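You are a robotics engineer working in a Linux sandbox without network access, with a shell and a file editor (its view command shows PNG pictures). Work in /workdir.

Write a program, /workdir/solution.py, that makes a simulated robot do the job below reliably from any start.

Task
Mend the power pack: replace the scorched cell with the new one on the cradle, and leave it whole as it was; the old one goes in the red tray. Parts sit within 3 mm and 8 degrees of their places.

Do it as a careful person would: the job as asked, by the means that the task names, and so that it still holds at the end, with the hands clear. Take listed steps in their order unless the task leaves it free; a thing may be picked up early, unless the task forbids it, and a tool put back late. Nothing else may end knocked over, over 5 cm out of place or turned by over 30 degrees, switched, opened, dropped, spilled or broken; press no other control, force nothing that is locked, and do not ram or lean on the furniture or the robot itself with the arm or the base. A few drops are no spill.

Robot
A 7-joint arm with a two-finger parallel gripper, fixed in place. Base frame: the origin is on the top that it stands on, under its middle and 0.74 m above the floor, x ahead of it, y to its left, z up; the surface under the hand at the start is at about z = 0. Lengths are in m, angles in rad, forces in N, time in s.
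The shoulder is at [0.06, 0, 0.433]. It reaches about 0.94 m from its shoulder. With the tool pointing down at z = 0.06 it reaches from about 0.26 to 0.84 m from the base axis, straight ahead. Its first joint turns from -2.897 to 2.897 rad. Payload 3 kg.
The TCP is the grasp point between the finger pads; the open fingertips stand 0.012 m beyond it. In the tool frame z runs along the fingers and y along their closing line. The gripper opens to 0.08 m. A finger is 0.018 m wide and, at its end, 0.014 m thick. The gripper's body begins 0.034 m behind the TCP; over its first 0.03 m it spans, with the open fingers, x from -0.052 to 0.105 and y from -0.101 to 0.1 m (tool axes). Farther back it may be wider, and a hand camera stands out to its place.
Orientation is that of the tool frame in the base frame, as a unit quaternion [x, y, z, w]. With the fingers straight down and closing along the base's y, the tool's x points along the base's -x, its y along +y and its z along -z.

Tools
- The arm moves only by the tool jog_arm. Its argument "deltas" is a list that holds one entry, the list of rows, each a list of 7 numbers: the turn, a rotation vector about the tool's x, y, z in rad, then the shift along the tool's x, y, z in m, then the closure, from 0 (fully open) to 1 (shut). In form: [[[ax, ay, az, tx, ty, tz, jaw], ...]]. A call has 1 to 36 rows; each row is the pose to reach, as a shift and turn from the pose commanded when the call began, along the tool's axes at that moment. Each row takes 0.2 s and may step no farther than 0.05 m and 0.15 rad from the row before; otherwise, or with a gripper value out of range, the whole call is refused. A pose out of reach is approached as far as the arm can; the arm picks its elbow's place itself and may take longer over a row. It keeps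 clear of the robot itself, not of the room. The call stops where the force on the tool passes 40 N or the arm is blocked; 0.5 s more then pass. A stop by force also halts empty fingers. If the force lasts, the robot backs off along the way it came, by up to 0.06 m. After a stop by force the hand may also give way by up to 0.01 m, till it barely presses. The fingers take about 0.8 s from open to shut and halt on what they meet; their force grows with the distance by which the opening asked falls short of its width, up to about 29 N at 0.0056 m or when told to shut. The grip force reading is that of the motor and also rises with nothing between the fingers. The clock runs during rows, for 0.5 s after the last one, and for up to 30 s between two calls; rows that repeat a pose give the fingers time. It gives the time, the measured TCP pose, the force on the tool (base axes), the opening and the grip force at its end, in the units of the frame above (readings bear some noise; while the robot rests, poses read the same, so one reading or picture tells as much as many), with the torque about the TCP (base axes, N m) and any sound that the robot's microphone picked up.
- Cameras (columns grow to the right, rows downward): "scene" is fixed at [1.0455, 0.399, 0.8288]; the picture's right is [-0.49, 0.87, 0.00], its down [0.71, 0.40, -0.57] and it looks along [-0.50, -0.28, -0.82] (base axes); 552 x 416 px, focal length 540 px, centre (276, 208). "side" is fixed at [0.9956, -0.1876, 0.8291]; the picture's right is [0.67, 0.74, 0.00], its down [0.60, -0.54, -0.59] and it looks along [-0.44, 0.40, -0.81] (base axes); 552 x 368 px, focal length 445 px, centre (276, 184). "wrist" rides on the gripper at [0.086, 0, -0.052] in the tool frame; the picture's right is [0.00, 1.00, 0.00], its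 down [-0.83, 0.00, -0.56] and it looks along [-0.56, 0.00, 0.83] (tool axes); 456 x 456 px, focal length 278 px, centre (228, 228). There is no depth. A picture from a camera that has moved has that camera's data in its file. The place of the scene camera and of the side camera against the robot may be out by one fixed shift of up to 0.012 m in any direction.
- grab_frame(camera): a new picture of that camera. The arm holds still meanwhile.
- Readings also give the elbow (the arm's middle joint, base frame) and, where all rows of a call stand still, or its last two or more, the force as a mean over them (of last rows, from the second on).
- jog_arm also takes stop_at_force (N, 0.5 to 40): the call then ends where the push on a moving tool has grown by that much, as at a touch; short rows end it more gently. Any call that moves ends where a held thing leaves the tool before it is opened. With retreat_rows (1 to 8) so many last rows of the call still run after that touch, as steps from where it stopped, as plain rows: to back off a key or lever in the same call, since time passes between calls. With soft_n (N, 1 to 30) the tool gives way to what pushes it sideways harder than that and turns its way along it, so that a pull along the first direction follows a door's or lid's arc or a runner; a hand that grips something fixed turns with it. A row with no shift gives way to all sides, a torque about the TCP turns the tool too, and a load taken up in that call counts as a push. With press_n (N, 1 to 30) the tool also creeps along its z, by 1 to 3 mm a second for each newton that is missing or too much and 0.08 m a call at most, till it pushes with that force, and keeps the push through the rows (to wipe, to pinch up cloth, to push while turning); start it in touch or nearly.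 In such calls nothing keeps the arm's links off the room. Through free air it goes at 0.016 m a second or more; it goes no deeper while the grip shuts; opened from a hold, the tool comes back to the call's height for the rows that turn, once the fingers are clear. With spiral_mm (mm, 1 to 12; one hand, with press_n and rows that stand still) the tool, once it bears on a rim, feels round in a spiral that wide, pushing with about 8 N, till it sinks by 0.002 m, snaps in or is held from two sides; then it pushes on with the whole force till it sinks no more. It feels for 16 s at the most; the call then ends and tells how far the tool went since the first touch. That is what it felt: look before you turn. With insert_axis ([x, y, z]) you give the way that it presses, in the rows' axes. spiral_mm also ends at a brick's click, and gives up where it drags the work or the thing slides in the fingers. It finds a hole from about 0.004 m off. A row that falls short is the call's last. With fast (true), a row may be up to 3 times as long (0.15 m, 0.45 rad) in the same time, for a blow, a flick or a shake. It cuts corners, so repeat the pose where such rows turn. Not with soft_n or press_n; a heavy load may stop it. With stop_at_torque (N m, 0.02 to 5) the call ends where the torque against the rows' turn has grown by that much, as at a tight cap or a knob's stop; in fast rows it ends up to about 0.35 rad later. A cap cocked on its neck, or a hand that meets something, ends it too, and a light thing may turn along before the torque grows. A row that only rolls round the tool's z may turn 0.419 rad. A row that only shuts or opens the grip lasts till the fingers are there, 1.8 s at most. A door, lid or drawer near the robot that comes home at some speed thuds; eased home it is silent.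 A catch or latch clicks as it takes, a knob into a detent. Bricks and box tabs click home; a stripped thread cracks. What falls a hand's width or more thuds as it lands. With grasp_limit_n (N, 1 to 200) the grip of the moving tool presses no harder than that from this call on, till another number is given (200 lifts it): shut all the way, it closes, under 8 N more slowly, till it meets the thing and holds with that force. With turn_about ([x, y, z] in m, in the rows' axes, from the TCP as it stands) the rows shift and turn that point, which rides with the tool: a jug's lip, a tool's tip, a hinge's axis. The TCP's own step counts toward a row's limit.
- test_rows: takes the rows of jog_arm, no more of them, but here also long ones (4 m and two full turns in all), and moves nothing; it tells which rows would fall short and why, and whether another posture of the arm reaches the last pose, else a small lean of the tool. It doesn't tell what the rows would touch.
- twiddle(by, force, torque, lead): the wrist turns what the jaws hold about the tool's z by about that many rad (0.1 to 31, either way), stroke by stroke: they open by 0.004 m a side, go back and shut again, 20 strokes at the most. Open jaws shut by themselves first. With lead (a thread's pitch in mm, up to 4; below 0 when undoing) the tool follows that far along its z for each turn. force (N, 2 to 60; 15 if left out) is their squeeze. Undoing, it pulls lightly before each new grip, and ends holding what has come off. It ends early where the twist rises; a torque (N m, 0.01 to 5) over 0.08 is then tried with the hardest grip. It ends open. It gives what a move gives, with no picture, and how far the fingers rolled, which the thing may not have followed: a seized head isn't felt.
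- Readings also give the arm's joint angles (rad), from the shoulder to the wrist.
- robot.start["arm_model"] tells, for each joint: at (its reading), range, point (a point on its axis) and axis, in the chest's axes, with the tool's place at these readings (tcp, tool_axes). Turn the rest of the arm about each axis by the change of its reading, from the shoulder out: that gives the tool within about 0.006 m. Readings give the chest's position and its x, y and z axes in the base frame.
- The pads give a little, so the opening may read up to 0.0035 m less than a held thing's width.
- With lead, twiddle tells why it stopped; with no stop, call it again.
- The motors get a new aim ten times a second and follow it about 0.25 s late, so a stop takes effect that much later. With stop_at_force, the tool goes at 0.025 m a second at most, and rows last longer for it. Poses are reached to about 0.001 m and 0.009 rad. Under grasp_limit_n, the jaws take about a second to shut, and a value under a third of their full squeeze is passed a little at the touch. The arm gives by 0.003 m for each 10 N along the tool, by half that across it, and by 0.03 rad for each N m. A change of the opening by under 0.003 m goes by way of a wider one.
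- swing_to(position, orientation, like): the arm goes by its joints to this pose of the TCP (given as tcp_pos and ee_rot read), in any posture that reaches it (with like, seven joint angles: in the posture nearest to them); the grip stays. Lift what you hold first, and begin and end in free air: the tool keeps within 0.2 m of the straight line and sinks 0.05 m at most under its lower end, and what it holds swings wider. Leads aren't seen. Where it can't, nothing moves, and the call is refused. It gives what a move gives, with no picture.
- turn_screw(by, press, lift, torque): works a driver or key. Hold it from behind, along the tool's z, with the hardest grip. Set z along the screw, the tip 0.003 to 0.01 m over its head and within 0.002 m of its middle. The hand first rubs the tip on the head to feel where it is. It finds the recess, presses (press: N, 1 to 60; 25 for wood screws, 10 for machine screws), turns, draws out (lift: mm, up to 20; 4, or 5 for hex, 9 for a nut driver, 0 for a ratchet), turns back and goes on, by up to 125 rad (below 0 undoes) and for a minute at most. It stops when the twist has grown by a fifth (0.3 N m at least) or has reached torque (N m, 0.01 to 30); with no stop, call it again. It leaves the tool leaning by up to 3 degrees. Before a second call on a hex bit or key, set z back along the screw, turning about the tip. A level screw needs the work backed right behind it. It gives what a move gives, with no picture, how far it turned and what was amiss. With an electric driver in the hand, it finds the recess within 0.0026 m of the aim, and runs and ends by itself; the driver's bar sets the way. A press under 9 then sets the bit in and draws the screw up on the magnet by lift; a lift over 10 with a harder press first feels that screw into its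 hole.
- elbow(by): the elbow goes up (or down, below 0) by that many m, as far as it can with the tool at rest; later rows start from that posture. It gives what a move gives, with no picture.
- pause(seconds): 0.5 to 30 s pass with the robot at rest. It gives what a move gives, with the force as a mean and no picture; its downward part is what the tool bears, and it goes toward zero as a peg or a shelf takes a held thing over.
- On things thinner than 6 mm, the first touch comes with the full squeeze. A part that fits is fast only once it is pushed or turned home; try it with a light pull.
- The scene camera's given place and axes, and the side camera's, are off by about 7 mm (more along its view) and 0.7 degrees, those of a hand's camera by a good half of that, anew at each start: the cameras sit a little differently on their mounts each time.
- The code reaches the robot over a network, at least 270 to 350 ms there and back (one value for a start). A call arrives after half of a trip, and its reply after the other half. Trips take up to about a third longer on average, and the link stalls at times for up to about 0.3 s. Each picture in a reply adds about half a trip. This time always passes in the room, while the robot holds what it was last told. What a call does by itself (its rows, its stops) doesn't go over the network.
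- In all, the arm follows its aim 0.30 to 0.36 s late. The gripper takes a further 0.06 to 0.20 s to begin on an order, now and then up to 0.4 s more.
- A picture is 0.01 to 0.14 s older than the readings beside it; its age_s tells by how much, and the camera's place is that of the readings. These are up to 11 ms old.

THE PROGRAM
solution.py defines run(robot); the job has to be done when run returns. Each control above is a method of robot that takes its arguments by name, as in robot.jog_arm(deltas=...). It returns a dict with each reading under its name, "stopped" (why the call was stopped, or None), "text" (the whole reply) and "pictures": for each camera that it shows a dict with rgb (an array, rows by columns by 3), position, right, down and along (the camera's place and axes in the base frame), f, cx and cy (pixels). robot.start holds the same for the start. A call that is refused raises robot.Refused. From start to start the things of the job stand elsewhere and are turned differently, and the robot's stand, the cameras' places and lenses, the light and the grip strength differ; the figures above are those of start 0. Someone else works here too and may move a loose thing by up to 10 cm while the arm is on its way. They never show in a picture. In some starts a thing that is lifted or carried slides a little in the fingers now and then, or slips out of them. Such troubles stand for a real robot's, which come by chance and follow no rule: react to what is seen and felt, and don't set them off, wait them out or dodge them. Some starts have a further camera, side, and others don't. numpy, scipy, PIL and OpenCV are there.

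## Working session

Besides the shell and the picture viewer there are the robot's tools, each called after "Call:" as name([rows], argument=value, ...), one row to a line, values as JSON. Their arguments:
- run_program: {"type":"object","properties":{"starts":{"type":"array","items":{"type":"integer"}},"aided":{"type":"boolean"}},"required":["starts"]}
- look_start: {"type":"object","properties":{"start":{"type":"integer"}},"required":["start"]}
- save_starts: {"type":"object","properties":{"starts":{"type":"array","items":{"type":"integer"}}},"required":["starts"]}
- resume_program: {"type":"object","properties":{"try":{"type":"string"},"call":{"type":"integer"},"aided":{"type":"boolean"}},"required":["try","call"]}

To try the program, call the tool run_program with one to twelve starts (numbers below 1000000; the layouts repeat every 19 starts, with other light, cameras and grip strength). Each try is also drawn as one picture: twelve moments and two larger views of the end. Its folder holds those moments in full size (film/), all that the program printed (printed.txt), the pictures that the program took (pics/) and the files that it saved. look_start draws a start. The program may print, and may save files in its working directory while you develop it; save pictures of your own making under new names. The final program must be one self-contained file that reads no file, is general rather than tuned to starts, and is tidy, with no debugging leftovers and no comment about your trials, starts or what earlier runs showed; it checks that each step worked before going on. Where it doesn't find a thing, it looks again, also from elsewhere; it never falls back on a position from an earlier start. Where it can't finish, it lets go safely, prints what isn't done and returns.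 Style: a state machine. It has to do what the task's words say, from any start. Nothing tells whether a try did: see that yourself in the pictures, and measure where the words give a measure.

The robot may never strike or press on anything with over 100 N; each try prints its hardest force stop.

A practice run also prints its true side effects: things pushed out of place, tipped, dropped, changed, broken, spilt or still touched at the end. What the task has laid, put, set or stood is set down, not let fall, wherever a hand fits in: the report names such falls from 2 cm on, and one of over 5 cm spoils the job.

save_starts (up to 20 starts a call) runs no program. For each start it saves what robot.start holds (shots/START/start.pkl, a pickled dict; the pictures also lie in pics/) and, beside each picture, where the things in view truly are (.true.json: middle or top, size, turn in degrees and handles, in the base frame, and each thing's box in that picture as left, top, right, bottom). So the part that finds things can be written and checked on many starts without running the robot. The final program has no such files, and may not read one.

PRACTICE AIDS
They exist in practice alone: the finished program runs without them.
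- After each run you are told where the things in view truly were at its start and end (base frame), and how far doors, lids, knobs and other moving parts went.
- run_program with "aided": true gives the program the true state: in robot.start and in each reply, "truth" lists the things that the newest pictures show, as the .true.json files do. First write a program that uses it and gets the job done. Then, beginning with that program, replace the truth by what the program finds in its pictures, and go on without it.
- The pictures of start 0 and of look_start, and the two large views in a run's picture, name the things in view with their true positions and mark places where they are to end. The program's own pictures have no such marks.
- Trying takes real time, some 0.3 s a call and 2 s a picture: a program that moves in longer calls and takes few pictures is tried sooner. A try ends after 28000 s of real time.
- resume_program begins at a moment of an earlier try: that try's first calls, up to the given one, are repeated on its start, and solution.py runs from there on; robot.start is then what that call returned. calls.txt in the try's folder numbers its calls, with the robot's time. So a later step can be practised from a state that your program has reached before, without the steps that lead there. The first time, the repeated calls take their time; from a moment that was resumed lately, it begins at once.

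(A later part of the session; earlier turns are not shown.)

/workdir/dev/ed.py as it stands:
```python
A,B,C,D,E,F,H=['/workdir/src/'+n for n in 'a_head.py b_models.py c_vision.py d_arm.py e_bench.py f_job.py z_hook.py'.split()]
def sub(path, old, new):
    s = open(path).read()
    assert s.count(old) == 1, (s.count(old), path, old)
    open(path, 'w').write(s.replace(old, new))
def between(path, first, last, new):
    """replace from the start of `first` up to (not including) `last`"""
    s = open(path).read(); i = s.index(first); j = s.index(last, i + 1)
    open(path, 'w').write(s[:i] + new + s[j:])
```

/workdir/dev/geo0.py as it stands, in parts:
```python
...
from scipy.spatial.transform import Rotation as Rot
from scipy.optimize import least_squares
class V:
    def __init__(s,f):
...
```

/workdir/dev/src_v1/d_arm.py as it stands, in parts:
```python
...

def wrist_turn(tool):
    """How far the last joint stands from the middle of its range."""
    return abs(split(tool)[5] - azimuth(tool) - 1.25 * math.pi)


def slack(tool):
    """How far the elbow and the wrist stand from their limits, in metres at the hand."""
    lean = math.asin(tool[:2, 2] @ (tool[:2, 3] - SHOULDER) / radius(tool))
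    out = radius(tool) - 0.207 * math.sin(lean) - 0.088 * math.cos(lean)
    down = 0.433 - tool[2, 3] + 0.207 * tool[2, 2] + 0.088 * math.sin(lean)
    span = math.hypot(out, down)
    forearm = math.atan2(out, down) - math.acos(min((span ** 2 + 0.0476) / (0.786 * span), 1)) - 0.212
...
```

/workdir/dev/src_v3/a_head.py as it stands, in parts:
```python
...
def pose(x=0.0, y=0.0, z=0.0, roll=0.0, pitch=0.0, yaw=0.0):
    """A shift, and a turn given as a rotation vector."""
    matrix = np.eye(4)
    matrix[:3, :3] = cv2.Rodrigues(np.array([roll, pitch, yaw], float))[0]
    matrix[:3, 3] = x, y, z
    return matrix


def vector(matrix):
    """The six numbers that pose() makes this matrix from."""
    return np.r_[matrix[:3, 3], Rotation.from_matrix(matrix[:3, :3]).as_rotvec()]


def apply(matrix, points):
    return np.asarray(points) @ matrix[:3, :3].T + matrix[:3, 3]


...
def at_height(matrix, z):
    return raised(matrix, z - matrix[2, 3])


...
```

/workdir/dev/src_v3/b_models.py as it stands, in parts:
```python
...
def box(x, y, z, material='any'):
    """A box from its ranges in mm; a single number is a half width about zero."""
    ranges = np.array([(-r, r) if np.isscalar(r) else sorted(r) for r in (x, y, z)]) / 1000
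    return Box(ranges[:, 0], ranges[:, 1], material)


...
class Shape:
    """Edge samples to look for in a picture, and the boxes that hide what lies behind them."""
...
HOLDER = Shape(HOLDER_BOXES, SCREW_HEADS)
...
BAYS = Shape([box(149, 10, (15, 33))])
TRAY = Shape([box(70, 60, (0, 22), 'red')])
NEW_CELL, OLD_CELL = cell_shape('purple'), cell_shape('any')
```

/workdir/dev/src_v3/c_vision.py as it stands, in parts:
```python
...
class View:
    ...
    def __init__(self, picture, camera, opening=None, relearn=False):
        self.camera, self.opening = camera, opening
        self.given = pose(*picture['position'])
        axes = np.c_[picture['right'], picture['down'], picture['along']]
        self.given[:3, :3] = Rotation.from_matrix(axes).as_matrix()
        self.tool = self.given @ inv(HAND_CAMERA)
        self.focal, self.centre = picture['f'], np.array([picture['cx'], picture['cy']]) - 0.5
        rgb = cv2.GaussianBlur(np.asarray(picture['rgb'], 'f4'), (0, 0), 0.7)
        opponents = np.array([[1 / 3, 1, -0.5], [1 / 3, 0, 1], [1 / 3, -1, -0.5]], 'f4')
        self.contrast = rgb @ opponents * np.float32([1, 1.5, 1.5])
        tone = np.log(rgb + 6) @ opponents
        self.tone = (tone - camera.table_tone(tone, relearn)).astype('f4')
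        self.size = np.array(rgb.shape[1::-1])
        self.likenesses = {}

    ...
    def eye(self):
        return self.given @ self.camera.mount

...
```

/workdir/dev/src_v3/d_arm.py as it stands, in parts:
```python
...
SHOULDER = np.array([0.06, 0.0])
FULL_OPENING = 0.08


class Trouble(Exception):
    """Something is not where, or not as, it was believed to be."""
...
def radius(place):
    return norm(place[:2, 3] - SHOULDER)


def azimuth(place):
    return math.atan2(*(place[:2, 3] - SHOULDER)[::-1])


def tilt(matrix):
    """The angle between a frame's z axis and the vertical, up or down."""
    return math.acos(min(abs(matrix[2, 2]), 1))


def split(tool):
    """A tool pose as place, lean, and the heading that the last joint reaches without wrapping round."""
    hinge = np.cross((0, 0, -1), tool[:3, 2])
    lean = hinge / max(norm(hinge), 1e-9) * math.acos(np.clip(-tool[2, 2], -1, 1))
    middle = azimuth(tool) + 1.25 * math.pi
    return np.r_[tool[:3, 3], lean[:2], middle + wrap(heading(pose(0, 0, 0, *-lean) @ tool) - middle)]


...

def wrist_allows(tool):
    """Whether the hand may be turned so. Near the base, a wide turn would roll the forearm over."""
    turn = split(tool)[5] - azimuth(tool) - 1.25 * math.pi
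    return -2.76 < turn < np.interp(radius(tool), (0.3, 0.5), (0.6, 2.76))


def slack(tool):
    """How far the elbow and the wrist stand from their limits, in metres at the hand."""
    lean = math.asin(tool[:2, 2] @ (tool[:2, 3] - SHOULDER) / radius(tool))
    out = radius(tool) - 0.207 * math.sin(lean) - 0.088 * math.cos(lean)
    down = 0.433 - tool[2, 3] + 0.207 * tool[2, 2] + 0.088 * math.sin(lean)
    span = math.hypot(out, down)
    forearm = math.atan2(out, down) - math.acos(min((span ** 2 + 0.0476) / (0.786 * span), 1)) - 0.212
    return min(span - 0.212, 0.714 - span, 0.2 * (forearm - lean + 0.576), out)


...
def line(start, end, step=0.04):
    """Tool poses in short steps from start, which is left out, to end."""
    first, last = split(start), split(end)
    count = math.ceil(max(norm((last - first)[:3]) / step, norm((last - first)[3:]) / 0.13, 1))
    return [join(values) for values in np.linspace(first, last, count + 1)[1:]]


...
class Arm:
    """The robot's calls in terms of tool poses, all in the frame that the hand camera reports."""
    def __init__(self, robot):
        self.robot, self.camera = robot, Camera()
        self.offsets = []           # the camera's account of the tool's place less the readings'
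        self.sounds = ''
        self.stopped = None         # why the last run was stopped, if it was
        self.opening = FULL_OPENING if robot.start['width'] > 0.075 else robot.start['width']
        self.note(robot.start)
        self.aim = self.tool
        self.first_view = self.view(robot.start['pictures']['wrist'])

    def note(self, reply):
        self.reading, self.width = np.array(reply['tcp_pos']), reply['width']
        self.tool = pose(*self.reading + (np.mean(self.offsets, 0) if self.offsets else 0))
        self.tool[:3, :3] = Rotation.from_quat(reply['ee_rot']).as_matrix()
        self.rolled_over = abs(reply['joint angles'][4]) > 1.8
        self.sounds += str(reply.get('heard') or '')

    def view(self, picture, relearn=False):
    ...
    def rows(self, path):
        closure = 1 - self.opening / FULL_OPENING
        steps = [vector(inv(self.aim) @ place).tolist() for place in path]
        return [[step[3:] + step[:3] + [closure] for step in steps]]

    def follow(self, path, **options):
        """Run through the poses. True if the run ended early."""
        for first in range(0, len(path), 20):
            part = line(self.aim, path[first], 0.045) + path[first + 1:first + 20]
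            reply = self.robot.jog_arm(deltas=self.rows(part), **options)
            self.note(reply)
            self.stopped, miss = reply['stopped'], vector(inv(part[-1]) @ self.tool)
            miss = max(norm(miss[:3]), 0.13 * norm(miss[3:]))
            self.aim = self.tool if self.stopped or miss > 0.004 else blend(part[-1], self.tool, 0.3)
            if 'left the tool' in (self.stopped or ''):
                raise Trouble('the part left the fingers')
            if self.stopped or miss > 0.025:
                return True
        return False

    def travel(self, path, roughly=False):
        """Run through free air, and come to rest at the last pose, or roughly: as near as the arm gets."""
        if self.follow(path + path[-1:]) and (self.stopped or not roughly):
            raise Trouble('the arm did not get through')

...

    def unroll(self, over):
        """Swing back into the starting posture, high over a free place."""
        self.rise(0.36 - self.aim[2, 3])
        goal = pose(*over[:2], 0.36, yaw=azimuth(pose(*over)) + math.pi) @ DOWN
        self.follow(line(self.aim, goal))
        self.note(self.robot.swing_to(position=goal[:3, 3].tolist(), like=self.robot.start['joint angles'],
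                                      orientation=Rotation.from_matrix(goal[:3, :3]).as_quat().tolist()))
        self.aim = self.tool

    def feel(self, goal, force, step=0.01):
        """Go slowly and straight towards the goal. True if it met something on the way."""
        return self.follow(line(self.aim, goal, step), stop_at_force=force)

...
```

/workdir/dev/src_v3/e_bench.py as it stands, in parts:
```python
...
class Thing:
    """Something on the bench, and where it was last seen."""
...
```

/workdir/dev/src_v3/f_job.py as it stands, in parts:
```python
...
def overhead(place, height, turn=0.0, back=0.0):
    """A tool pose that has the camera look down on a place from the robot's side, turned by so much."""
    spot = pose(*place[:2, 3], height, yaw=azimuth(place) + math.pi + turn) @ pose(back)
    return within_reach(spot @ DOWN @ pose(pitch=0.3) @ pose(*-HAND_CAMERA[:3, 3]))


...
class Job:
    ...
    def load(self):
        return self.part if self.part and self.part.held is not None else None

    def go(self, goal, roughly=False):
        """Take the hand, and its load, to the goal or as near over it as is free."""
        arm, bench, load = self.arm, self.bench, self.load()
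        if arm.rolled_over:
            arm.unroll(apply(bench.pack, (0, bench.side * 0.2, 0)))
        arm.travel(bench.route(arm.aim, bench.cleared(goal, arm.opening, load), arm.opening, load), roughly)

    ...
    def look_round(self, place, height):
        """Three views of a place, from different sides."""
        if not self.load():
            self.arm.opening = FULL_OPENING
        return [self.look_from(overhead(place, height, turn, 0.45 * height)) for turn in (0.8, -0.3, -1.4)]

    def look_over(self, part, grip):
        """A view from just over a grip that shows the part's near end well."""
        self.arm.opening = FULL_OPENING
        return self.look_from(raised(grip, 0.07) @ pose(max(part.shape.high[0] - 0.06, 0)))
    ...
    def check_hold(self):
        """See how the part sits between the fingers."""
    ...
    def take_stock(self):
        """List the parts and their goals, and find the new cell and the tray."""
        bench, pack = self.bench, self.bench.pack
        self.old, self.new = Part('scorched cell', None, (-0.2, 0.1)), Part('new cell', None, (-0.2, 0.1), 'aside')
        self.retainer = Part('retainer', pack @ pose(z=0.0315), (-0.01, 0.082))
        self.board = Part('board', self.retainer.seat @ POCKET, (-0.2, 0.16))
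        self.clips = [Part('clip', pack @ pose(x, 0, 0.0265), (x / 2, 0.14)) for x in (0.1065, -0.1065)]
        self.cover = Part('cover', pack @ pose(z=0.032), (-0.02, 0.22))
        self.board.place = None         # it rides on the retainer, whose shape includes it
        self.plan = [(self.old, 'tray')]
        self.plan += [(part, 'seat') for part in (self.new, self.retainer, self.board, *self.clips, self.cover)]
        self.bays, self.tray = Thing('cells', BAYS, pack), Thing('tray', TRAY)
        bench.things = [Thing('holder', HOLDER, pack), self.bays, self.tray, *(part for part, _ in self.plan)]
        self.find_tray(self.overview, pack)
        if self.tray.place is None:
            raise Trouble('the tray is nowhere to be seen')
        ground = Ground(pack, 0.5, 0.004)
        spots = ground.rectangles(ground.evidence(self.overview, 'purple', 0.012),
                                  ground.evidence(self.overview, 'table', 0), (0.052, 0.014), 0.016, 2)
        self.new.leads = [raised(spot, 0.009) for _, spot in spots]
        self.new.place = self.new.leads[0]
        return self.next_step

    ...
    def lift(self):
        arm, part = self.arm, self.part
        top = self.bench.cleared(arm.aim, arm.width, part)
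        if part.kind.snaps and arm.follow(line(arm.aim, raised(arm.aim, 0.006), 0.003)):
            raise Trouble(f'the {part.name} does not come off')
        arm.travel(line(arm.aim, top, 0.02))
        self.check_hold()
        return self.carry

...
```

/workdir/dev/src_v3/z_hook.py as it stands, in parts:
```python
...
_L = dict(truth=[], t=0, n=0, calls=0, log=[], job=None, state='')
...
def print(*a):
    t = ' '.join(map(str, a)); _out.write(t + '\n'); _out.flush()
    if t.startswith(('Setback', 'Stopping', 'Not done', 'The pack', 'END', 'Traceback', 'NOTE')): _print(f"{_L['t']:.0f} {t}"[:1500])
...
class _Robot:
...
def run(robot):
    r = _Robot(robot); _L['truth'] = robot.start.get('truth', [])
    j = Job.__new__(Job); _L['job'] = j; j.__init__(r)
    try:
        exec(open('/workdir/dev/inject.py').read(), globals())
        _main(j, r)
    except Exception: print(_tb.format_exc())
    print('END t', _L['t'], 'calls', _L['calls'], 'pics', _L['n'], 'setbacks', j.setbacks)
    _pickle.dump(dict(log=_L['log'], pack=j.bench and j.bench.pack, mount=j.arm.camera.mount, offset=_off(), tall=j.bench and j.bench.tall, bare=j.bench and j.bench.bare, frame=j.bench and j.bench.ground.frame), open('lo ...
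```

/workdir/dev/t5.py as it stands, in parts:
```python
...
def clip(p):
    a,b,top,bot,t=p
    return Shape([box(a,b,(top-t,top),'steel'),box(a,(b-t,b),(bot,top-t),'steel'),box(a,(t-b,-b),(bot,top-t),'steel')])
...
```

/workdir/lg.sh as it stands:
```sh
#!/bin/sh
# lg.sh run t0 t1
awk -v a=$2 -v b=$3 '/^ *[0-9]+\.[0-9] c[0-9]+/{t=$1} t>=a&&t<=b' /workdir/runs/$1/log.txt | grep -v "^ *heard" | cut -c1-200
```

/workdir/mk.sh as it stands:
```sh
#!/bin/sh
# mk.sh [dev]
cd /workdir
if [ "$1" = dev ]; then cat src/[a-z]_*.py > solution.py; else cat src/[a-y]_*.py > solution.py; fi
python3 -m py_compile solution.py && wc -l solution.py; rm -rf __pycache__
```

```bash
cd /workdir; grep -n "new cell" runs/023_start40/log.txt | head; ./lg.sh 023_start40 195 250 | cut -c1-170 | grep -v test_rows; for r in 033_start50 033_start51 023_start44; do echo == $r; grep -B1 "^      q " runs/$r/log.txt | grep -v "^--" | cut -c1-110 | head -14; done
```

```text
72: 199.1 c106 read_polarity new cell seat
73: 204.7 c108 identify new cell seat
76: 217.0 c114 locate new cell seat
80: 226.1 c117 grasp new cell seat
91: 238.2 c121 lift new cell seat
93: 239.8 c123 carry new cell seat
94:Setback: the new cell needs a better grip.
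95: 239.8 c123 recover new cell aside
96: 239.8 c123 lift new cell aside
98: 241.7 c125 carry new cell aside
 199.1 c106 read_polarity new cell seat
 204.7 c108 identify new cell seat
      fit#33 0.78 moved[-3.5 2.1 0.7 -0.0 17.3 70.6] (208.0 -75.5 10.1 | -4 17 493) true-est[-2.2 0.4 -1.2 yaw 179.8 tilt 0]
      fit#33 0.95 moved[5.7 -2.0 0.8 -0.0 0.5 71.8] (206.0 -76.6 10.2 | 1 0 -2647) true-est[-0.0 -0.4 -1.3 yaw -0.3 tilt 0]
 217.0 c114 locate new cell seat
      fit#34 0.97 moved[-0.2 0.0 0.0 0.0 0.0 0.3] (206.1 -76.5 9.4 | -0 -0 -2647) true-est[0.1 -0.4 -0.5 yaw -0.3 tilt 0]
 226.1 c117 grasp new cell seat
      held 14.3 -0.0 -9.7 234.7 -0.9 3132.8 w 0.0173
 238.2 c121 lift new cell seat
      fit#35 0.94 moved[0.7 -0.1 0.3 -0.0 -0.5 -4.8] (207.2 -78.1 30.0 | 50 -198 -2643) true-est[-0.5 0.5 -1.2 yaw -0.1 tilt 3]
 239.8 c123 carry new cell seat
Setback: the new cell needs a better grip.
 239.8 c123 recover new cell aside
 239.8 c123 lift new cell aside
      fit#36 0.96 moved[0.0 -0.0 -0.0 -0.0 -0.7 -2.1] (207.2 -78.1 30.0 | 49 -198 -2645) true-est[-0.6 0.6 -1.1 yaw 0.0 tilt 3]
 241.7 c125 carry new cell aside
 249.7 c127 set_down new cell aside
      fit#37 0.93 moved[0.2 0.0 -0.2 -0.2 -1.2 -1.1] (-209.6 -100.0 28.0 | 1 -4 -3) true-est[-1.0 0.1 -1.1 yaw 0.2 tilt 11]
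      touch 3 at 0.3 -1.2 12.4 from goal
== 033_start50
 127.5 c66 identify clip aside
      q jog_arm [1.34, 0.42, 0.11, 2.72, 1.43, 0.25, 0.04] elbow [0.1, 0.2, 0.69]
 164.9 c79 identify clip aside
      q jog_arm [0.94, 0.5, -0.42, 2.6, 1.42, 0.5, 0.14] elbow [0.22, 0.16, 0.67]
 186.5 c86 locate clip aside
      q jog_arm [1.13, 0.51, -0.4, 2.64, 1.45, 0.19, 0.22] elbow [0.18, 0.19, 0.67]
 194.9 c88 grasp clip aside
      q jog_arm [1.06, 0.7, -0.32, 2.51, 1.74, 0.2, -0.03] elbow [0.21, 0.22, 0.63]
      q jog_arm [1.06, 0.77, -0.31, 2.45, 1.82, 0.22, -0.1] elbow [0.22, 0.23, 0.61]
      q jog_arm [1.06, 0.77, -0.31, 2.45, 1.82, 0.22, -0.1] elbow [0.22, 0.23, 0.61]
 202.3 c91 lift clip aside
      q jog_arm [1.06, 0.75, -0.31, 2.47, 1.8, 0.22, -0.09] elbow [0.22, 0.23, 0.61]
      q jog_arm [1.05, 0.7, -0.31, 2.51, 1.74, 0.2, -0.03] elbow [0.21, 0.22, 0.62]
 205.3 c94 carry clip aside
== 033_start51
 205.5 c105 locate new cell seat
      q jog_arm [0.61, 0.79, 0.67, 2.22, -1.1, 0.52, -0.76] elbow [0.25, 0.2, 0.61]
 214.4 c108 grasp new cell seat
      q jog_arm [0.7, 0.91, 0.56, 2.14, -1.2, 0.47, -0.7] elbow [0.25, 0.22, 0.57]
      q jog_arm [0.73, 0.96, 0.53, 2.1, -1.24, 0.45, -0.67] elbow [0.26, 0.23, 0.55]
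      q jog_arm [0.73, 0.96, 0.52, 2.1, -1.24, 0.45, -0.66] elbow [0.26, 0.23, 0.56]
 221.9 c111 lift new cell seat
      q jog_arm [0.7, 0.91, 0.56, 2.14, -1.2, 0.47, -0.69] elbow [0.25, 0.22, 0.57]
 284.7 c148 carry clip seat
      q jog_arm [0.98, 0.59, -0.19, 2.58, -1.16, -0.12, 1.2] elbow [0.21, 0.19, 0.65]
      fit#44 0.89 moved[0.3 0.2 1.9 -35.4 -0.0 0.3] (0.7 -0.3 33.4 | -35 0 -6) true-est[-1.6 -0.4 -0.4 yaw 0.3
      q jog_arm [1.02, 0.61, -0.22, 2.58, -1.16, -0.14, 1.21] elbow [0.21, 0.2, 0.65]
      q jog_arm [1.09, 0.66, -0.28, 2.56, -1.15, -0.19, 1.23] elbow [0.2, 0.22, 0.63]
      q jog_arm [1.09, 0.66, -0.28, 2.56, -1.15, -0.19, 1.23] elbow [0.2, 0.22, 0.63]
== 023_start44
 230.6 c113 identify new cell seat
      q jog_arm [0.96, 0.37, 0.11, 2.74, 1.35, 0.27, 0.14] elbow [0.16, 0.16, 0.7]
 272.9 c133 identify new cell seat
      q jog_arm [1.28, 0.4, -0.23, 2.68, 1.34, 0.4, 0.19] elbow [0.13, 0.19, 0.69]
      test_rows short None
      q jog_arm [1.62, 0.53, -0.38, 2.61, 2.07, 0.14, -2.61] elbow [0.08, 0.23, 0.67]
      q jog_arm [1.74, 0.57, -0.48, 2.61, 2.13, 0.17, -2.87] elbow [0.06, 0.23, 0.66]
      test_rows short None
      q jog_arm [-0.58, 0.22, 1.7, 2.54, 2.57, -0.57, -3.65] elbow [0.15, 0.04, 0.74]
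      SHORT (137.7 -210.7 86.9 | -2398 -1836 139) [0.2582, 0.2513, 0.2759] [-0.58, 0.22, 1.7, 2.54, 2.57, -0.5
      q jog_arm [-0.57, 0.2, 1.67, 2.52, 2.6, -0.57, -3.63] elbow [0.15, 0.04, 0.74]
      SHORT (139.5 -210.5 275.9 | -2396 -1837 135) [0.263, 0.256, 0.2783] [-0.57, 0.2, 1.67, 2.52, 2.6, -0.57,
      q swing_to [1.58, -0.22, -0.73, 2.46, -0.19, 0.86, 0.15] elbow [0.11, -0.01, 0.75]
```

View /workdir/shots/59/pics/000_scene.png

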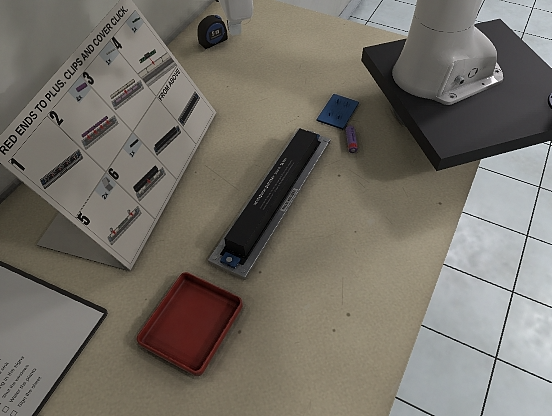

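```bash
cd /workdir/dev; python3 - <<'E'
import pickle,numpy as np
d=pickle.load(open('../shots/59/start.pkl','rb')); p=d['pictures']['scene']
for px in [(362,48),(440,162),(499,19),(438,170)]:
    r=np.array(p['along'])+np.array(p['right'])*(px[0]-p['cx'])/p['f']+np.array(p['down'])*(px[1]-p['cy'])/p['f']
    for z in (0.1,0.075):
        print(px,z,np.round(p['position']+r*(z-p['position'][2])/r[2],3))
E
python3 - <<'E'
import cv2,numpy as np
ims=[cv2.resize(cv2.imread(f'/workdir/shots/{s}/pics/000_scene.png'),(414,312)) for s in (54,52,62,63,64,66)]
cv2.imwrite('/workdir/pics/a.png',np.vstack([np.hstack(ims[:3]),np.hstack(ims[3:])]))
E
```

```text
(362, 48) 0.1 [ 0.129 -0.137  0.1  ]
(362, 48) 0.075 [ 0.111 -0.168  0.075]
(440, 162) 0.1 [0.133 0.218 0.1  ]
(440, 162) 0.075 [0.116 0.2   0.075]
(499, 19) 0.1 [-0.224 -0.139  0.1  ]
(499, 19) 0.075 [-0.255 -0.17   0.075]
(438, 170) 0.1 [0.146 0.234 0.1  ]
(438, 170) 0.075 [0.129 0.217 0.075]
```

View /workdir/pics/a.png

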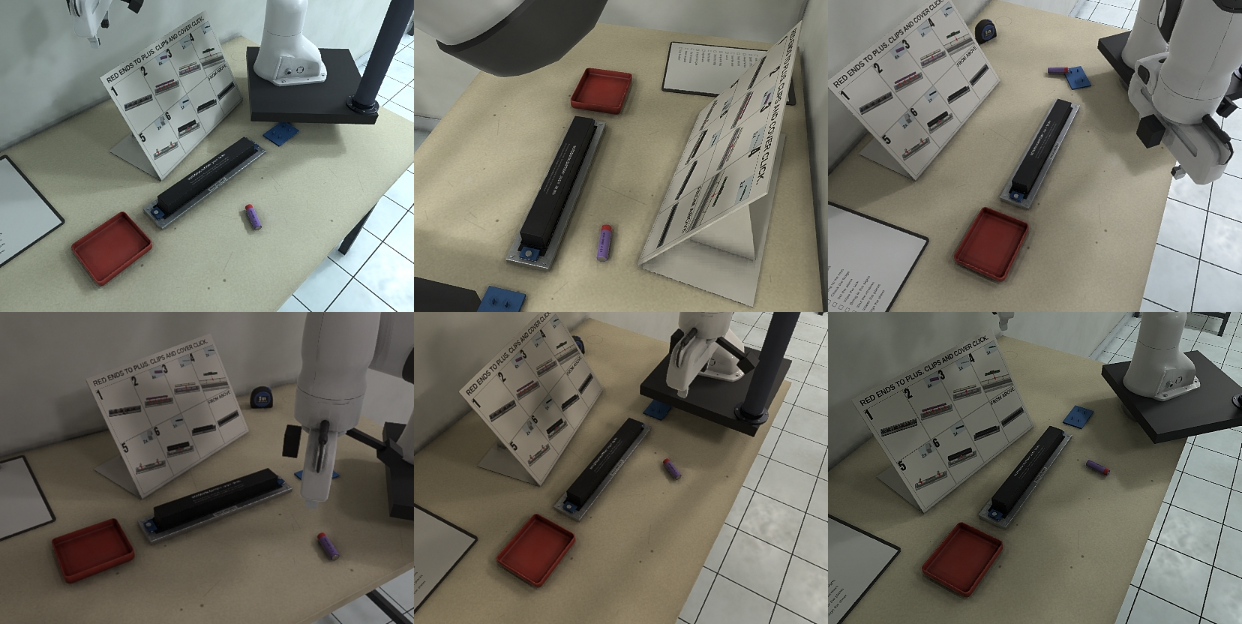

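```bash
cd /workdir/dev; cat > kin.py <<'E'
import pickle,numpy as np,cv2
from numpy.linalg import inv,norm
from scipy.spatial.transform import Rotation
M=pickle.load(open('/workdir/shots/0/start.pkl','rb'))['arm_model']
AT,AX,PT,RG=(np.array(M[k]) for k in('at','axis','point','range')); PT=PT+(0,0,0.433)
T0=np.eye(4);T0[:3,:3]=np.array(M['tool_axes']).T;T0[:3,3]=np.array(M['tcp'])+(0,0,0.433)
def fk(q,jac=False):
    T=np.eye(4);A=[];P=[]
    for a,p,d in zip(AX,PT,np.array(q)-AT):
        A.append(T[:3,:3]@a);P.append(T[:3,:3]@p+T[:3,3])
        R=np.eye(4);R[:3,:3]=cv2.Rodrigues(a/norm(a)*d)[0];R[:3,3]=p-R[:3,:3]@p;T=T@R
    T=T@T0
    if not jac: return T
    A=np.array(A);return T,np.vstack([np.cross(A,T[:3,3]-np.array(P)).T,A.T])
def ik(goal,q,n=60,w=None,rest=None,k=0):
    q=np.array(q,float)
    for _ in range(n):
        T,J=fk(q,True);e=np.r_[goal[:3,3]-T[:3,3],Rotation.from_matrix(goal[:3,:3]@T[:3,:3].T).as_rotvec()]
        if norm(e)<1e-5 and not k:break
        Ji=J.T@inv(J@J.T+1e-4*np.eye(6));d=Ji@e
        if k:d+=(np.eye(7)-Ji@J)@(rest-q)*k
        q=np.clip(q+d*min(1,0.2/max(abs(d).max(),1e-9)),RG[:,0],RG[:,1])
    return q,norm(e)
E
python3 - <<'E'
from kin import *
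np.set_printoptions(precision=3,suppress=True)
def sweep(a,b):
    a,b=np.array(a),np.array(b);A,B=fk(a)[:3,3],fk(b)[:3,3]
    for s in np.linspace(0,1,9):
        T=fk(a+(b-a)*s);print(T[:3,3],'dev',round(norm(T[:3,3]-(A+(B-A)*s)),3),'z',T[:3,2])
    print()
sweep([1.62,0.18,-1.34,2.71,-2.87,-0.57,1.9],[0.85,-0.3,0,2.6,0,0.85,0])
sweep([-0.57, 0.2, 1.67, 2.52, 2.6, -0.57, -3.63],[1.58, -0.22, -0.73, 2.46, -0.19, 0.86, 0.15])
sweep([-0.15,0.64,0.09,2.74,-1.9,0.18,0.56],[0.3,0,0,2.6,0,0.55,0])
sweep([0.396, 0.972, 1.602, 2.592, -1.204, 1.086, -3.375],[1.5,-0.2,0,2.5,0,0.85,0])
E
```

```text
[0.248 0.07  0.231] dev 0.0 z [-0.147 -0.071 -0.987]
[0.283 0.158 0.218] dev 0.069 z [ 0.029  0.135 -0.99 ]
[0.327 0.229 0.229] dev 0.119 z [ 0.218  0.241 -0.946]
[0.372 0.274 0.254] dev 0.148 z [ 0.377  0.244 -0.893]
[0.407 0.295 0.283] dev 0.157 z [ 0.468  0.172 -0.867]
[0.423 0.3   0.309] dev 0.146 z [ 0.47  0.07 -0.88]
[0.416 0.297 0.329] dev 0.115 z [ 0.38  -0.013 -0.925]
[0.385 0.299 0.343] dev 0.065 z [ 0.213 -0.042 -0.976]
[0.333 0.31  0.357] dev 0.0 z [-0.006 -0.006 -1.   ]

[0.264 0.256 0.279] dev 0.0 z [ 0.136  0.081 -0.987]
[0.334 0.285 0.272] dev 0.063 z [ 0.3    0.204 -0.932]
[0.383 0.328 0.286] dev 0.107 z [ 0.359  0.354 -0.864]
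[0.405 0.373 0.311] dev 0.133 z [ 0.316  0.481 -0.818]
[0.402 0.408 0.338] dev 0.142 z [ 0.209  0.542 -0.814]
[0.385 0.425 0.359] dev 0.132 z [ 0.088  0.515 -0.852]
[0.367 0.418 0.369] dev 0.105 z [-0.002  0.403 -0.915]
[0.358 0.388 0.368] dev 0.06 z [-0.035  0.222 -0.974]
[0.364 0.343 0.357] dev 0.0 z [-0.005 -0.002 -1.   ]

[0.242 0.054 0.039] dev 0.0 z [-0.183 -0.103 -0.978]
[0.293 0.049 0.049] dev 0.031 z [-0.12  -0.179 -0.976]
[0.339 0.046 0.066] dev 0.053 z [-0.075 -0.238 -0.968]
[0.379 0.047 0.09 ] dev 0.066 z [-0.046 -0.273 -0.961]
[0.412 0.053 0.119] dev 0.071 z [-0.031 -0.282 -0.959]
[0.438 0.064 0.15 ] dev 0.066 z [-0.025 -0.261 -0.965]
[0.458 0.08  0.184] dev 0.052 z [-0.022 -0.208 -0.978]
[0.471 0.102 0.218] dev 0.03 z [-0.017 -0.121 -0.993]
[0.478 0.129 0.255] dev 0.0 z [-0.008 -0.002 -1.   ]

[-0.143  0.354  0.253] dev 0.0 z [ 0.001 -0.001 -1.   ]
[-0.117  0.324  0.195] dev 0.082 z [ 0.133 -0.187 -0.973]
[-0.077  0.308  0.16 ] dev 0.137 z [ 0.237 -0.318 -0.918]
[-0.034  0.309  0.148] dev 0.166 z [ 0.296 -0.397 -0.869]
[0.007 0.326 0.156] dev 0.169 z [ 0.308 -0.427 -0.85 ]
[0.041 0.353 0.184] dev 0.151 z [ 0.28  -0.405 -0.87 ]
[0.065 0.386 0.229] dev 0.113 z [ 0.218 -0.326 -0.92 ]
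[0.081 0.419 0.288] dev 0.061 z [ 0.124 -0.19  -0.974]
[0.092 0.444 0.357] dev 0.0 z [-0.001 -0.008 -1.   ]
```

```bash
cd /workdir/dev; python3 - <<'E'
from ed import *
sub(D, '''FULL_OPENING = 0.08
''', '''FULL_OPENING = 0.08
PLAIN_POSTURE = np.array([0, -0.25, 0, 2.5, 0, 0.89, 0])      # joint angles, with the hand high and down
''')
between(D, 'def wrist_allows', 'def slack', '''def wrist_turn(tool):
    """How far the last joint stands from the middle of its range, in the plain posture."""
    return split(tool)[5] - azimuth(tool) - 1.25 * math.pi


def wrist_allows(tool):
    """Whether the hand may be turned so. Near the base, a wide turn would roll the forearm over."""
    return -2.76 < wrist_turn(tool) < np.interp(radius(tool), (0.3, 0.5), (0.6, 2.76))


''')
sub(D, '''        self.rolled_over = abs(reply['joint angles'][4]) > 1.8
        self.sounds += str(reply.get('heard') or '')
''', '''        self.joints, self.stopped = np.array(reply['joint angles']), reply['stopped']
        self.sounds += str(reply.get('heard') or '')
''')
sub(D, '''        self.stopped = None         # why the last run was stopped, if it was
''', '')
sub(D, '''            reply = self.robot.jog_arm(deltas=self.rows(part), **options)
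            self.note(reply)
            self.stopped, miss = reply['stopped'], vector(inv(part[-1]) @ self.tool)
''', '''            self.note(self.robot.jog_arm(deltas=self.rows(part), **options))
            miss = vector(inv(part[-1]) @ self.tool)
''')
between(D, '    def unroll', '    def feel', '''    def tool_at(self, joints):
        """The tool's pose at these joint angles."""
        model, tool = self.robot.start['arm_model'], pose(*self.robot.start['chest position'])
        for angle, at, point, axis in zip(joints, model['at'], model['point'], model['axis']):
            tool = tool @ pose(*point, *np.multiply(axis, angle - at)) @ inv(pose(*point))
        return tool @ frame_of(model['tcp'], model['tool_axes'])

    def bent(self, joints, point):
        """Joint angles near these that bring the TCP to a point."""
        low, high = np.transpose(self.robot.start['arm_model']['range'])
        for _ in range(20):
            here = self.tool_at(joints)[:3, 3]
            slopes = [(self.tool_at(joints + unit / 100)[:3, 3] - here) * 100 for unit in np.eye(7)]
            joints = np.clip(joints + 0.4 * (point - here) @ np.linalg.pinv(slopes), low + 0.03, high - 0.03)
        return joints

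    def untwist(self, towards):
        """If the arm is far from its plain posture, lead its joints back, high and towards a free place."""
        start, here = self.joints, self.reading
        if abs(start[2]) < 1.2 and abs(start[4]) < 1.5 and abs(start[6] + wrist_turn(self.tool) + 0.8) < 2.5:
            return
        home = PLAIN_POSTURE + azimuth(towards) * np.eye(7)[0]
        way = self.tool_at(home)[:3, 3] - here
        for share in np.linspace(0, 1, 9)[1:]:
            joints = self.bent(start + (home - start) * share ** 1.5,
                               here + way * (share ** 2, share ** 2, min(2.5 * share, 1)))
            tool = self.tool_at(joints)
            with contextlib.suppress(self.robot.Refused):
                self.note(self.robot.swing_to(position=tool[:3, 3].tolist(), like=joints.tolist(),
                                              orientation=Rotation.from_matrix(tool[:3, :3]).as_quat().tolist()))
                self.aim = self.tool
                if self.stopped:
                    raise Trouble('the arm was stopped in its swing')

''')
sub(A, '''def vector(matrix):''', '''def frame_of(origin, axes):
    """The pose with this origin and these x, y and z axes."""
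    return pose(*origin, *Rotation.from_matrix(np.transpose(axes)).as_rotvec())


def vector(matrix):''')
sub(C, '''        self.given = pose(*picture['position'])
        axes = np.c_[picture['right'], picture['down'], picture['along']]
        self.given[:3, :3] = Rotation.from_matrix(axes).as_matrix()
''', '''        self.given = frame_of(picture['position'], [picture[axis] for axis in ('right', 'down', 'along')])
''')
sub(F, '''        if arm.rolled_over:
            arm.unroll(apply(bench.pack, (0, bench.side * 0.2, 0)))
''', '''        arm.untwist(bench.pack @ pose(0, bench.side * 0.15))
''')
sub(F, '''        arm.opening = FULL_OPENING
        arm.travel(line(arm.aim, at_height(arm.aim, 0.39)))
        above = []
        for x, y in ((0.15, -0.17), (-0.05, -0.17), (-0.05, 0.24), (0.15, 0.22)):
            arm.travel(line(arm.aim, overhead(pack @ pose(x, y), 0.47)))
''', '''        arm.opening, above = FULL_OPENING, []
        for x, y in ((0.15, -0.17), (-0.05, -0.17), (-0.05, 0.24), (0.15, 0.22)):
            arm.untwist(pack)
            high = at_height(arm.aim, max(arm.aim[2, 3], 0.39))
            arm.travel(line(arm.aim, high) + line(high, overhead(pack @ pose(x, y), 0.47)), roughly=True)
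''')
sub(F, '''        arm.travel(line(arm.aim, top, 0.02))
        self.check_hold()''', '''        arm.travel(line(arm.aim, top, 0.02), roughly=True)
        self.check_hold()''')
sub(B, '''TRAY = Shape(''', '''STAND = Shape([box((-225, 132), (-140, 220), (75, 100))])      # the plate that the arm stands on
TRAY = Shape(''')
sub(F, '''        bench.things = [Thing('holder', HOLDER, pack), self.bays, self.tray, *(part for part, _ in self.plan)]''',
'''        bench.things = [Thing('stand', STAND, np.eye(4)), Thing('holder', HOLDER, pack), self.bays, self.tray,
                        *(part for part, _ in self.plan)]''')
sub(H, '''    r = _Robot(robot); _L['truth'] = robot.start.get('truth', [])
''', '''    r = _Robot(robot); _L['truth'] = robot.start.get('truth', [])
    if 'arm_model' not in r.start: r.start['arm_model'] = _pickle.load(open('/workdir/shots/0/start.pkl', 'rb'))['arm_model']
    if 'pictures' not in r.start or 'wrist' not in r.start['pictures']: r.start['pictures'] = robot.grab_frame(camera='wrist')['pictures']
''')
E
cd ..; ./mk.sh dev; cd dev; cat > k1.py <<'E'
from core import *
import kin
np.set_printoptions(precision=2,suppress=True)
class R:
    Refused=ValueError
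    start=pickle.load(open('/workdir/shots/0/start.pkl','rb'))
    def swing_to(s,position,like,orientation):
        T=kin.fk(like);print(np.array(like),np.round(position,3),'tilt',round(tilt(T),2),'err',round(norm(T[:3,3]-position),4))
        return {'tcp_pos':position,'ee_rot':orientation,'joint angles':like,'width':0.08,'stopped':None}
for q,az in (([1.62,0.18,-1.34,2.71,-2.87,-0.57,1.9],0.7),([-0.57, 0.2, 1.67, 2.52, 2.6, -0.57, -3.63],0.85),([-0.15,0.64,0.09,2.74,-1.9,0.18,0.56],0.7),([0.396, 0.972, 1.602, 2.592, -1.204, 1.086, -3.375],1.4),([1.06, 0.77, -0.31, 2.45, 1.82, 0.22, -0.1],0.8)):
    a=Arm(R());T=kin.fk(q);a.offsets=[];a.note({'tcp_pos':T[:3,3],'ee_rot':Rotation.from_matrix(T[:3,:3]).as_quat(),'joint angles':q,'width':0.08,'stopped':None})
    print(np.array(q),T[:3,3]);t=time.time();a.untwist(pose(0.06+math.cos(az),math.sin(az)));print(time.time()-t)
E
python3 k1.py
```

```text
1600 solution.py
[ 1.62  0.18 -1.34  2.71 -2.87 -0.57  1.9 ] [0.25 0.07 0.23]
[ 1.32 -0.27 -1.49  2.76 -2.83 -0.55  1.82] [0.27 0.07 0.26] tilt 0.45 err 0.0001
[ 0.97 -0.59 -1.45  2.87 -2.75 -0.55  1.66] [0.27 0.08 0.31] tilt 0.8 err 0.0001
[ 0.77 -0.74 -1.42  2.98 -2.55 -0.55  1.46] [0.28 0.1  0.36] tilt 1.04 err 0.0001
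[ 0.72 -0.65 -1.27  3.01 -2.27 -0.55  1.23] [0.3  0.12 0.38] tilt 1.02 err 0.0001
[ 0.36 -0.95 -1.1   3.01 -2.17 -0.33  0.96] [0.36 0.03 0.45] tilt 1.18 err 0.0001
[ 0.96 -0.9  -0.39  3.01 -0.96  0.67  0.67] [0.35 0.19 0.4 ] tilt 0.56 err 0.0001
[ 0.91 -0.51 -0.18  2.76 -0.49  0.81  0.34] [0.36 0.23 0.38] tilt 0.3 err 0.0001
[ 0.7  -0.25  0.    2.5   0.    0.89  0.  ] [0.4  0.28 0.38] tilt 0.0 err 0.0001
1.2449114322662354
[-0.57  0.2   1.67  2.52  2.6  -0.57 -3.63] [0.26 0.26 0.28]
[-0.47 -0.09  1.72  2.49  2.6  -0.55 -3.47] [0.27 0.28 0.3 ] tilt 0.39 err 0.0001
[-0.13 -0.4   1.58  2.62  2.42 -0.55 -3.18] [0.27 0.27 0.34] tilt 0.76 err 0.0001
[ 0.06 -0.48  1.47  2.73  2.18 -0.55 -2.8 ] [0.28 0.27 0.37] tilt 0.93 err 0.0001
[ 0.27 -0.54  1.29  2.88  1.85 -0.39 -2.35] [0.29 0.27 0.38] tilt 0.94 err 0.0001
[ 0.41 -0.72  0.94  3.    1.4   0.07 -1.84] [0.3  0.28 0.38] tilt 0.75 err 0.0001
[ 0.41 -0.64  0.54  2.88  0.9   0.52 -1.27] [0.31 0.3  0.38] tilt 0.46 err 0.0001
[ 0.56 -0.41  0.25  2.68  0.45  0.76 -0.66] [0.33 0.31 0.38] tilt 0.26 err 0.0001
[ 0.85 -0.25  0.    2.5   0.    0.89  0.  ] [0.35 0.33 0.38] tilt 0.0 err 0.0001
1.0024199485778809
[-0.15  0.64  0.09  2.74 -1.9   0.18  0.56] [0.24 0.05 0.04]
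[-0.18  0.11  0.07  3.01 -1.88  0.04  0.54] [0.26 0.06 0.14] tilt 0.05 err 0.0001
[-0.27 -0.55 -0.04  3.01 -2.36 -0.39  0.49] [0.31 0.04 0.31] tilt 0.49 err 0.0001
[-0.98 -1.6  -1.21  3.01 -2.83 -0.55  0.43] [ 0.14 -0.19  0.51] tilt 1.53 err 0.0001
[ 0.87 -1.25  0.61  3.01 -0.46  1.29  0.36] [0.23 0.17 0.47] tilt 1.02 err 0.0001
[ 0.69 -0.84  0.37  3.01 -0.73  1.06  0.28] [0.31 0.16 0.39] tilt 0.89 err 0.0001
[ 0.64 -0.65  0.24  2.87 -0.57  0.97  0.2 ] [0.33 0.18 0.38] tilt 0.61 err 0.0001
[ 0.65 -0.43  0.11  2.67 -0.31  0.95  0.1 ] [0.36 0.23 0.38] tilt 0.3 err 0.0001
[ 0.7  -0.25  0.    2.5   0.    0.89  0.  ] [0.4  0.28 0.38] tilt 0.0 err 0.0001
1.040583848953247
[ 0.4   0.97  1.6   2.59 -1.2   1.09 -3.38] [-0.14  0.35  0.25]
[ 0.33  0.91  1.75  2.59 -1.1   1.14 -3.23] [-0.14  0.35  0.29] tilt 0.06 err 0.0001
[ 0.3   0.75  1.88  2.52 -0.93  1.28 -2.95] [-0.13  0.36  0.33] tilt 0.23 err 0.0001
[ 0.43  0.37  1.87  2.34 -0.76  1.57 -2.6 ] [-0.1   0.36  0.37] tilt 0.68 err 0.0001
[ 0.79 -0.08  1.47  2.34 -0.67  1.54 -2.18] [-0.07  0.37  0.38] tilt 1.0 err 0.0001
[ 1.03 -0.24  1.06  2.42 -0.54  1.33 -1.71] [-0.04  0.39  0.38] tilt 0.85 err 0.0001
[ 1.18 -0.28  0.7   2.47 -0.38  1.17 -1.18] [0.01 0.4  0.38] tilt 0.58 err 0.0001
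[ 1.29 -0.28  0.35  2.5  -0.2   1.03 -0.61] [0.07 0.41 0.38] tilt 0.29 err 0.0001
[ 1.4  -0.25  0.    2.5   0.    0.89  0.  ] [0.14 0.43 0.38] tilt 0.0 err 0.0001
0.9556846618652344
[ 1.06  0.77 -0.31  2.45  1.82  0.22 -0.1 ] [0.37 0.15 0.02]
[ 1.09  0.34 -0.37  2.69  1.77  0.13 -0.1 ] [0.37 0.15 0.13] tilt 0.16 err 0.0001
[ 1.01 -0.21 -0.4   2.9   1.64  0.1  -0.09] [0.37 0.16 0.24] tilt 0.47 err 0.0001
[ 0.82 -0.73 -0.4   3.01  1.44  0.3  -0.08] [0.38 0.17 0.37] tilt 0.95 err 0.0001
[ 0.72 -0.69 -0.42  2.98  1.14  0.6  -0.06] [0.37 0.19 0.38] tilt 0.95 err 0.0001
[ 0.71 -0.55 -0.36  2.84  0.86  0.79 -0.05] [0.37 0.21 0.38] tilt 0.78 err 0.0001
[ 0.73 -0.43 -0.25  2.7   0.58  0.88 -0.04] [0.37 0.24 0.38] tilt 0.55 err 0.0001
[ 0.77 -0.33 -0.13  2.59  0.3   0.91 -0.02] [0.37 0.28 0.38] tilt 0.28 err 0.0001
[ 0.8  -0.25  0.    2.5   0.    0.89  0.  ] [0.37 0.32 0.38] tilt 0.0 err 0.0001
1.0045149326324463
```

```bash
cd /workdir/dev; python3 - <<'E'
from ed import *
between(D, '    def bent', '    def untwist', '''    def bent(self, wanted, point):
        """Joint angles near the wanted ones that have the tool about upright and near a point."""
        def errors(joints):
            tool = self.tool_at(joints)
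            return np.r_[(tool[:3, 3] - point) * (4, 4, 12), 1.5 * tool[:2, 2], joints - wanted]

        low, high = np.transpose(self.robot.start['arm_model']['range']) + [[0.03], [-0.03]]
        return least_squares(errors, np.clip(wanted, low, high), bounds=(low, high), ftol=1e-3).x

''')
sub(D, '''start + (home - start) * share ** 1.5,
                               here + way * (share ** 2, share ** 2, min(2.5 * share, 1)))''', '''start + (home - start) * share, here + way * (share, share, min(2 * share, 1)))''')
sub(A, '''from scipy.spatial''', '''from scipy.optimize import least_squares
from scipy.spatial''')
E
python3 k1.py
```

```text
[ 1.62  0.18 -1.34  2.71 -2.87 -0.57  1.9 ] [0.25 0.07 0.23]
[ 1.49  0.11 -1.25  2.6  -2.69 -0.55  1.66] [0.31 0.12 0.25] tilt 0.13 err 0.0001
[ 1.31  0.02 -1.1   2.57 -2.47 -0.54  1.42] [0.34 0.17 0.28] tilt 0.33 err 0.0001
[ 1.13 -0.23 -0.88  2.76 -1.84 -0.14  1.19] [0.38 0.23 0.31] tilt 0.59 err 0.0001
[ 1.15 -0.43 -0.68  2.8  -1.16  0.32  0.95] [0.41 0.24 0.35] tilt 0.54 err 0.0001
[ 1.12 -0.43 -0.53  2.73 -0.72  0.59  0.71] [0.41 0.24 0.36] tilt 0.35 err 0.0001
[ 1.01 -0.37 -0.36  2.65 -0.43  0.73  0.47] [0.41 0.25 0.37] tilt 0.21 err 0.0001
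[ 0.86 -0.3  -0.18  2.57 -0.19  0.82  0.24] [0.4  0.27 0.37] tilt 0.1 err 0.0001
[ 0.7  -0.25  0.    2.5  -0.    0.89  0.  ] [0.4  0.28 0.38] tilt 0.0 err 0.0001
0.2661280632019043
[-0.57  0.2   1.67  2.52  2.6  -0.57 -3.63] [0.26 0.26 0.28]
[-0.4   0.2   1.53  2.47  2.47 -0.55 -3.18] [0.29 0.28 0.29] tilt 0.25 err 0.0001
[-0.19  0.15  1.37  2.44  2.25 -0.55 -2.72] [0.32 0.31 0.3 ] tilt 0.4 err 0.0001
[ 0.05 -0.21  1.06  2.66  1.58 -0.03 -2.27] [0.36 0.34 0.33] tilt 0.61 err 0.0001
[ 0.13 -0.37  0.82  2.68  1.    0.41 -1.81] [0.36 0.35 0.36] tilt 0.47 err 0.0001
[ 0.25 -0.36  0.63  2.65  0.66  0.61 -1.36] [0.34 0.35 0.36] tilt 0.31 err 0.0001
[ 0.43 -0.32  0.43  2.59  0.4   0.73 -0.91] [0.34 0.34 0.37] tilt 0.2 err 0.0001
[ 0.63 -0.27  0.21  2.54  0.18  0.82 -0.45] [0.35 0.34 0.37] tilt 0.1 err 0.0001
[ 0.85 -0.25  0.    2.5  -0.    0.89  0.  ] [0.35 0.33 0.38] tilt 0.0 err 0.0001
0.2716386318206787
[-0.15  0.64  0.09  2.74 -1.9   0.18  0.56] [0.24 0.05 0.04]
[-0.05  0.31  0.13  2.86 -1.7   0.08  0.49] [0.29 0.1  0.11] tilt 0.05 err 0.0001
[ 0.09  0.03  0.11  2.91 -1.41  0.06  0.42] [0.34 0.13 0.18] tilt 0.2 err 0.0001
[ 0.31 -0.17  0.08  2.83 -0.95  0.29  0.35] [0.42 0.17 0.27] tilt 0.4 err 0.0001
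[ 0.49 -0.31  0.05  2.66 -0.48  0.68  0.28] [0.44 0.2  0.36] tilt 0.35 err 0.0001
[ 0.56 -0.3   0.05  2.61 -0.31  0.78  0.21] [0.43 0.22 0.36] tilt 0.25 err 0.0001
[ 0.61 -0.29  0.04  2.57 -0.19  0.83  0.14] [0.41 0.24 0.37] tilt 0.16 err 0.0001
[ 0.66 -0.27  0.02  2.53 -0.09  0.87  0.07] [0.4  0.27 0.37] tilt 0.08 err 0.0001
[ 0.7  -0.25  0.    2.5  -0.    0.89  0.  ] [0.4  0.28 0.38] tilt 0.0 err 0.0001
0.23630070686340332
[ 0.4   0.97  1.6   2.59 -1.2   1.09 -3.38] [-0.14  0.35  0.25]
[ 0.41  0.83  1.61  2.49 -1.03  1.05 -2.95] [-0.14  0.39  0.28] tilt 0.03 err 0.0001
[ 0.46  0.65  1.56  2.35 -0.83  1.03 -2.53] [-0.13  0.44  0.3 ] tilt 0.06 err 0.0001
[ 0.66  0.32  1.28  2.2  -0.53  1.01 -2.11] [-0.09  0.5   0.33] tilt 0.16 err 0.0001
[ 0.93 -0.    0.85  2.25 -0.24  0.99 -1.69] [-0.02  0.5   0.36] tilt 0.22 err 0.0001
[ 1.08 -0.11  0.59  2.34 -0.14  0.96 -1.27] [0.03 0.48 0.37] tilt 0.18 err 0.0001
[ 1.2  -0.18  0.38  2.42 -0.07  0.93 -0.84] [0.07 0.46 0.37] tilt 0.13 err 0.0001
[ 1.3  -0.22  0.19  2.47 -0.03  0.91 -0.42] [0.11 0.44 0.37] tilt 0.07 err 0.0001
[ 1.4  -0.25  0.    2.5  -0.    0.89  0.  ] [0.14 0.43 0.38] tilt 0.0 err 0.0001
0.2481672763824463
[ 1.06  0.77 -0.31  2.45  1.82  0.22 -0.1 ] [0.37 0.15 0.02]
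[ 1.06  0.48 -0.33  2.59  1.56  0.17 -0.09] [0.39 0.17 0.1 ] tilt 0.09 err 0.0001
[ 1.01  0.21 -0.32  2.66  1.26  0.18 -0.08] [0.41 0.21 0.18] tilt 0.25 err 0.0001
[ 0.89  0.   -0.27  2.61  0.84  0.39 -0.06] [0.44 0.27 0.27] tilt 0.39 err 0.0001
[ 0.8  -0.16 -0.17  2.49  0.45  0.7  -0.05] [0.43 0.3  0.36] tilt 0.35 err 0.0001
[ 0.79 -0.19 -0.13  2.49  0.3   0.78 -0.04] [0.41 0.31 0.37] tilt 0.25 err 0.0001
[ 0.79 -0.21 -0.08  2.49  0.19  0.83 -0.02] [0.39 0.31 0.37] tilt 0.16 err 0.0001
[ 0.79 -0.23 -0.04  2.49  0.09  0.87 -0.01] [0.38 0.31 0.37] tilt 0.08 err 0.0001
[ 0.8  -0.25  0.    2.5  -0.    0.89  0.  ] [0.37 0.32 0.38] tilt 0.0 err 0.0001
0.26848506927490234
```

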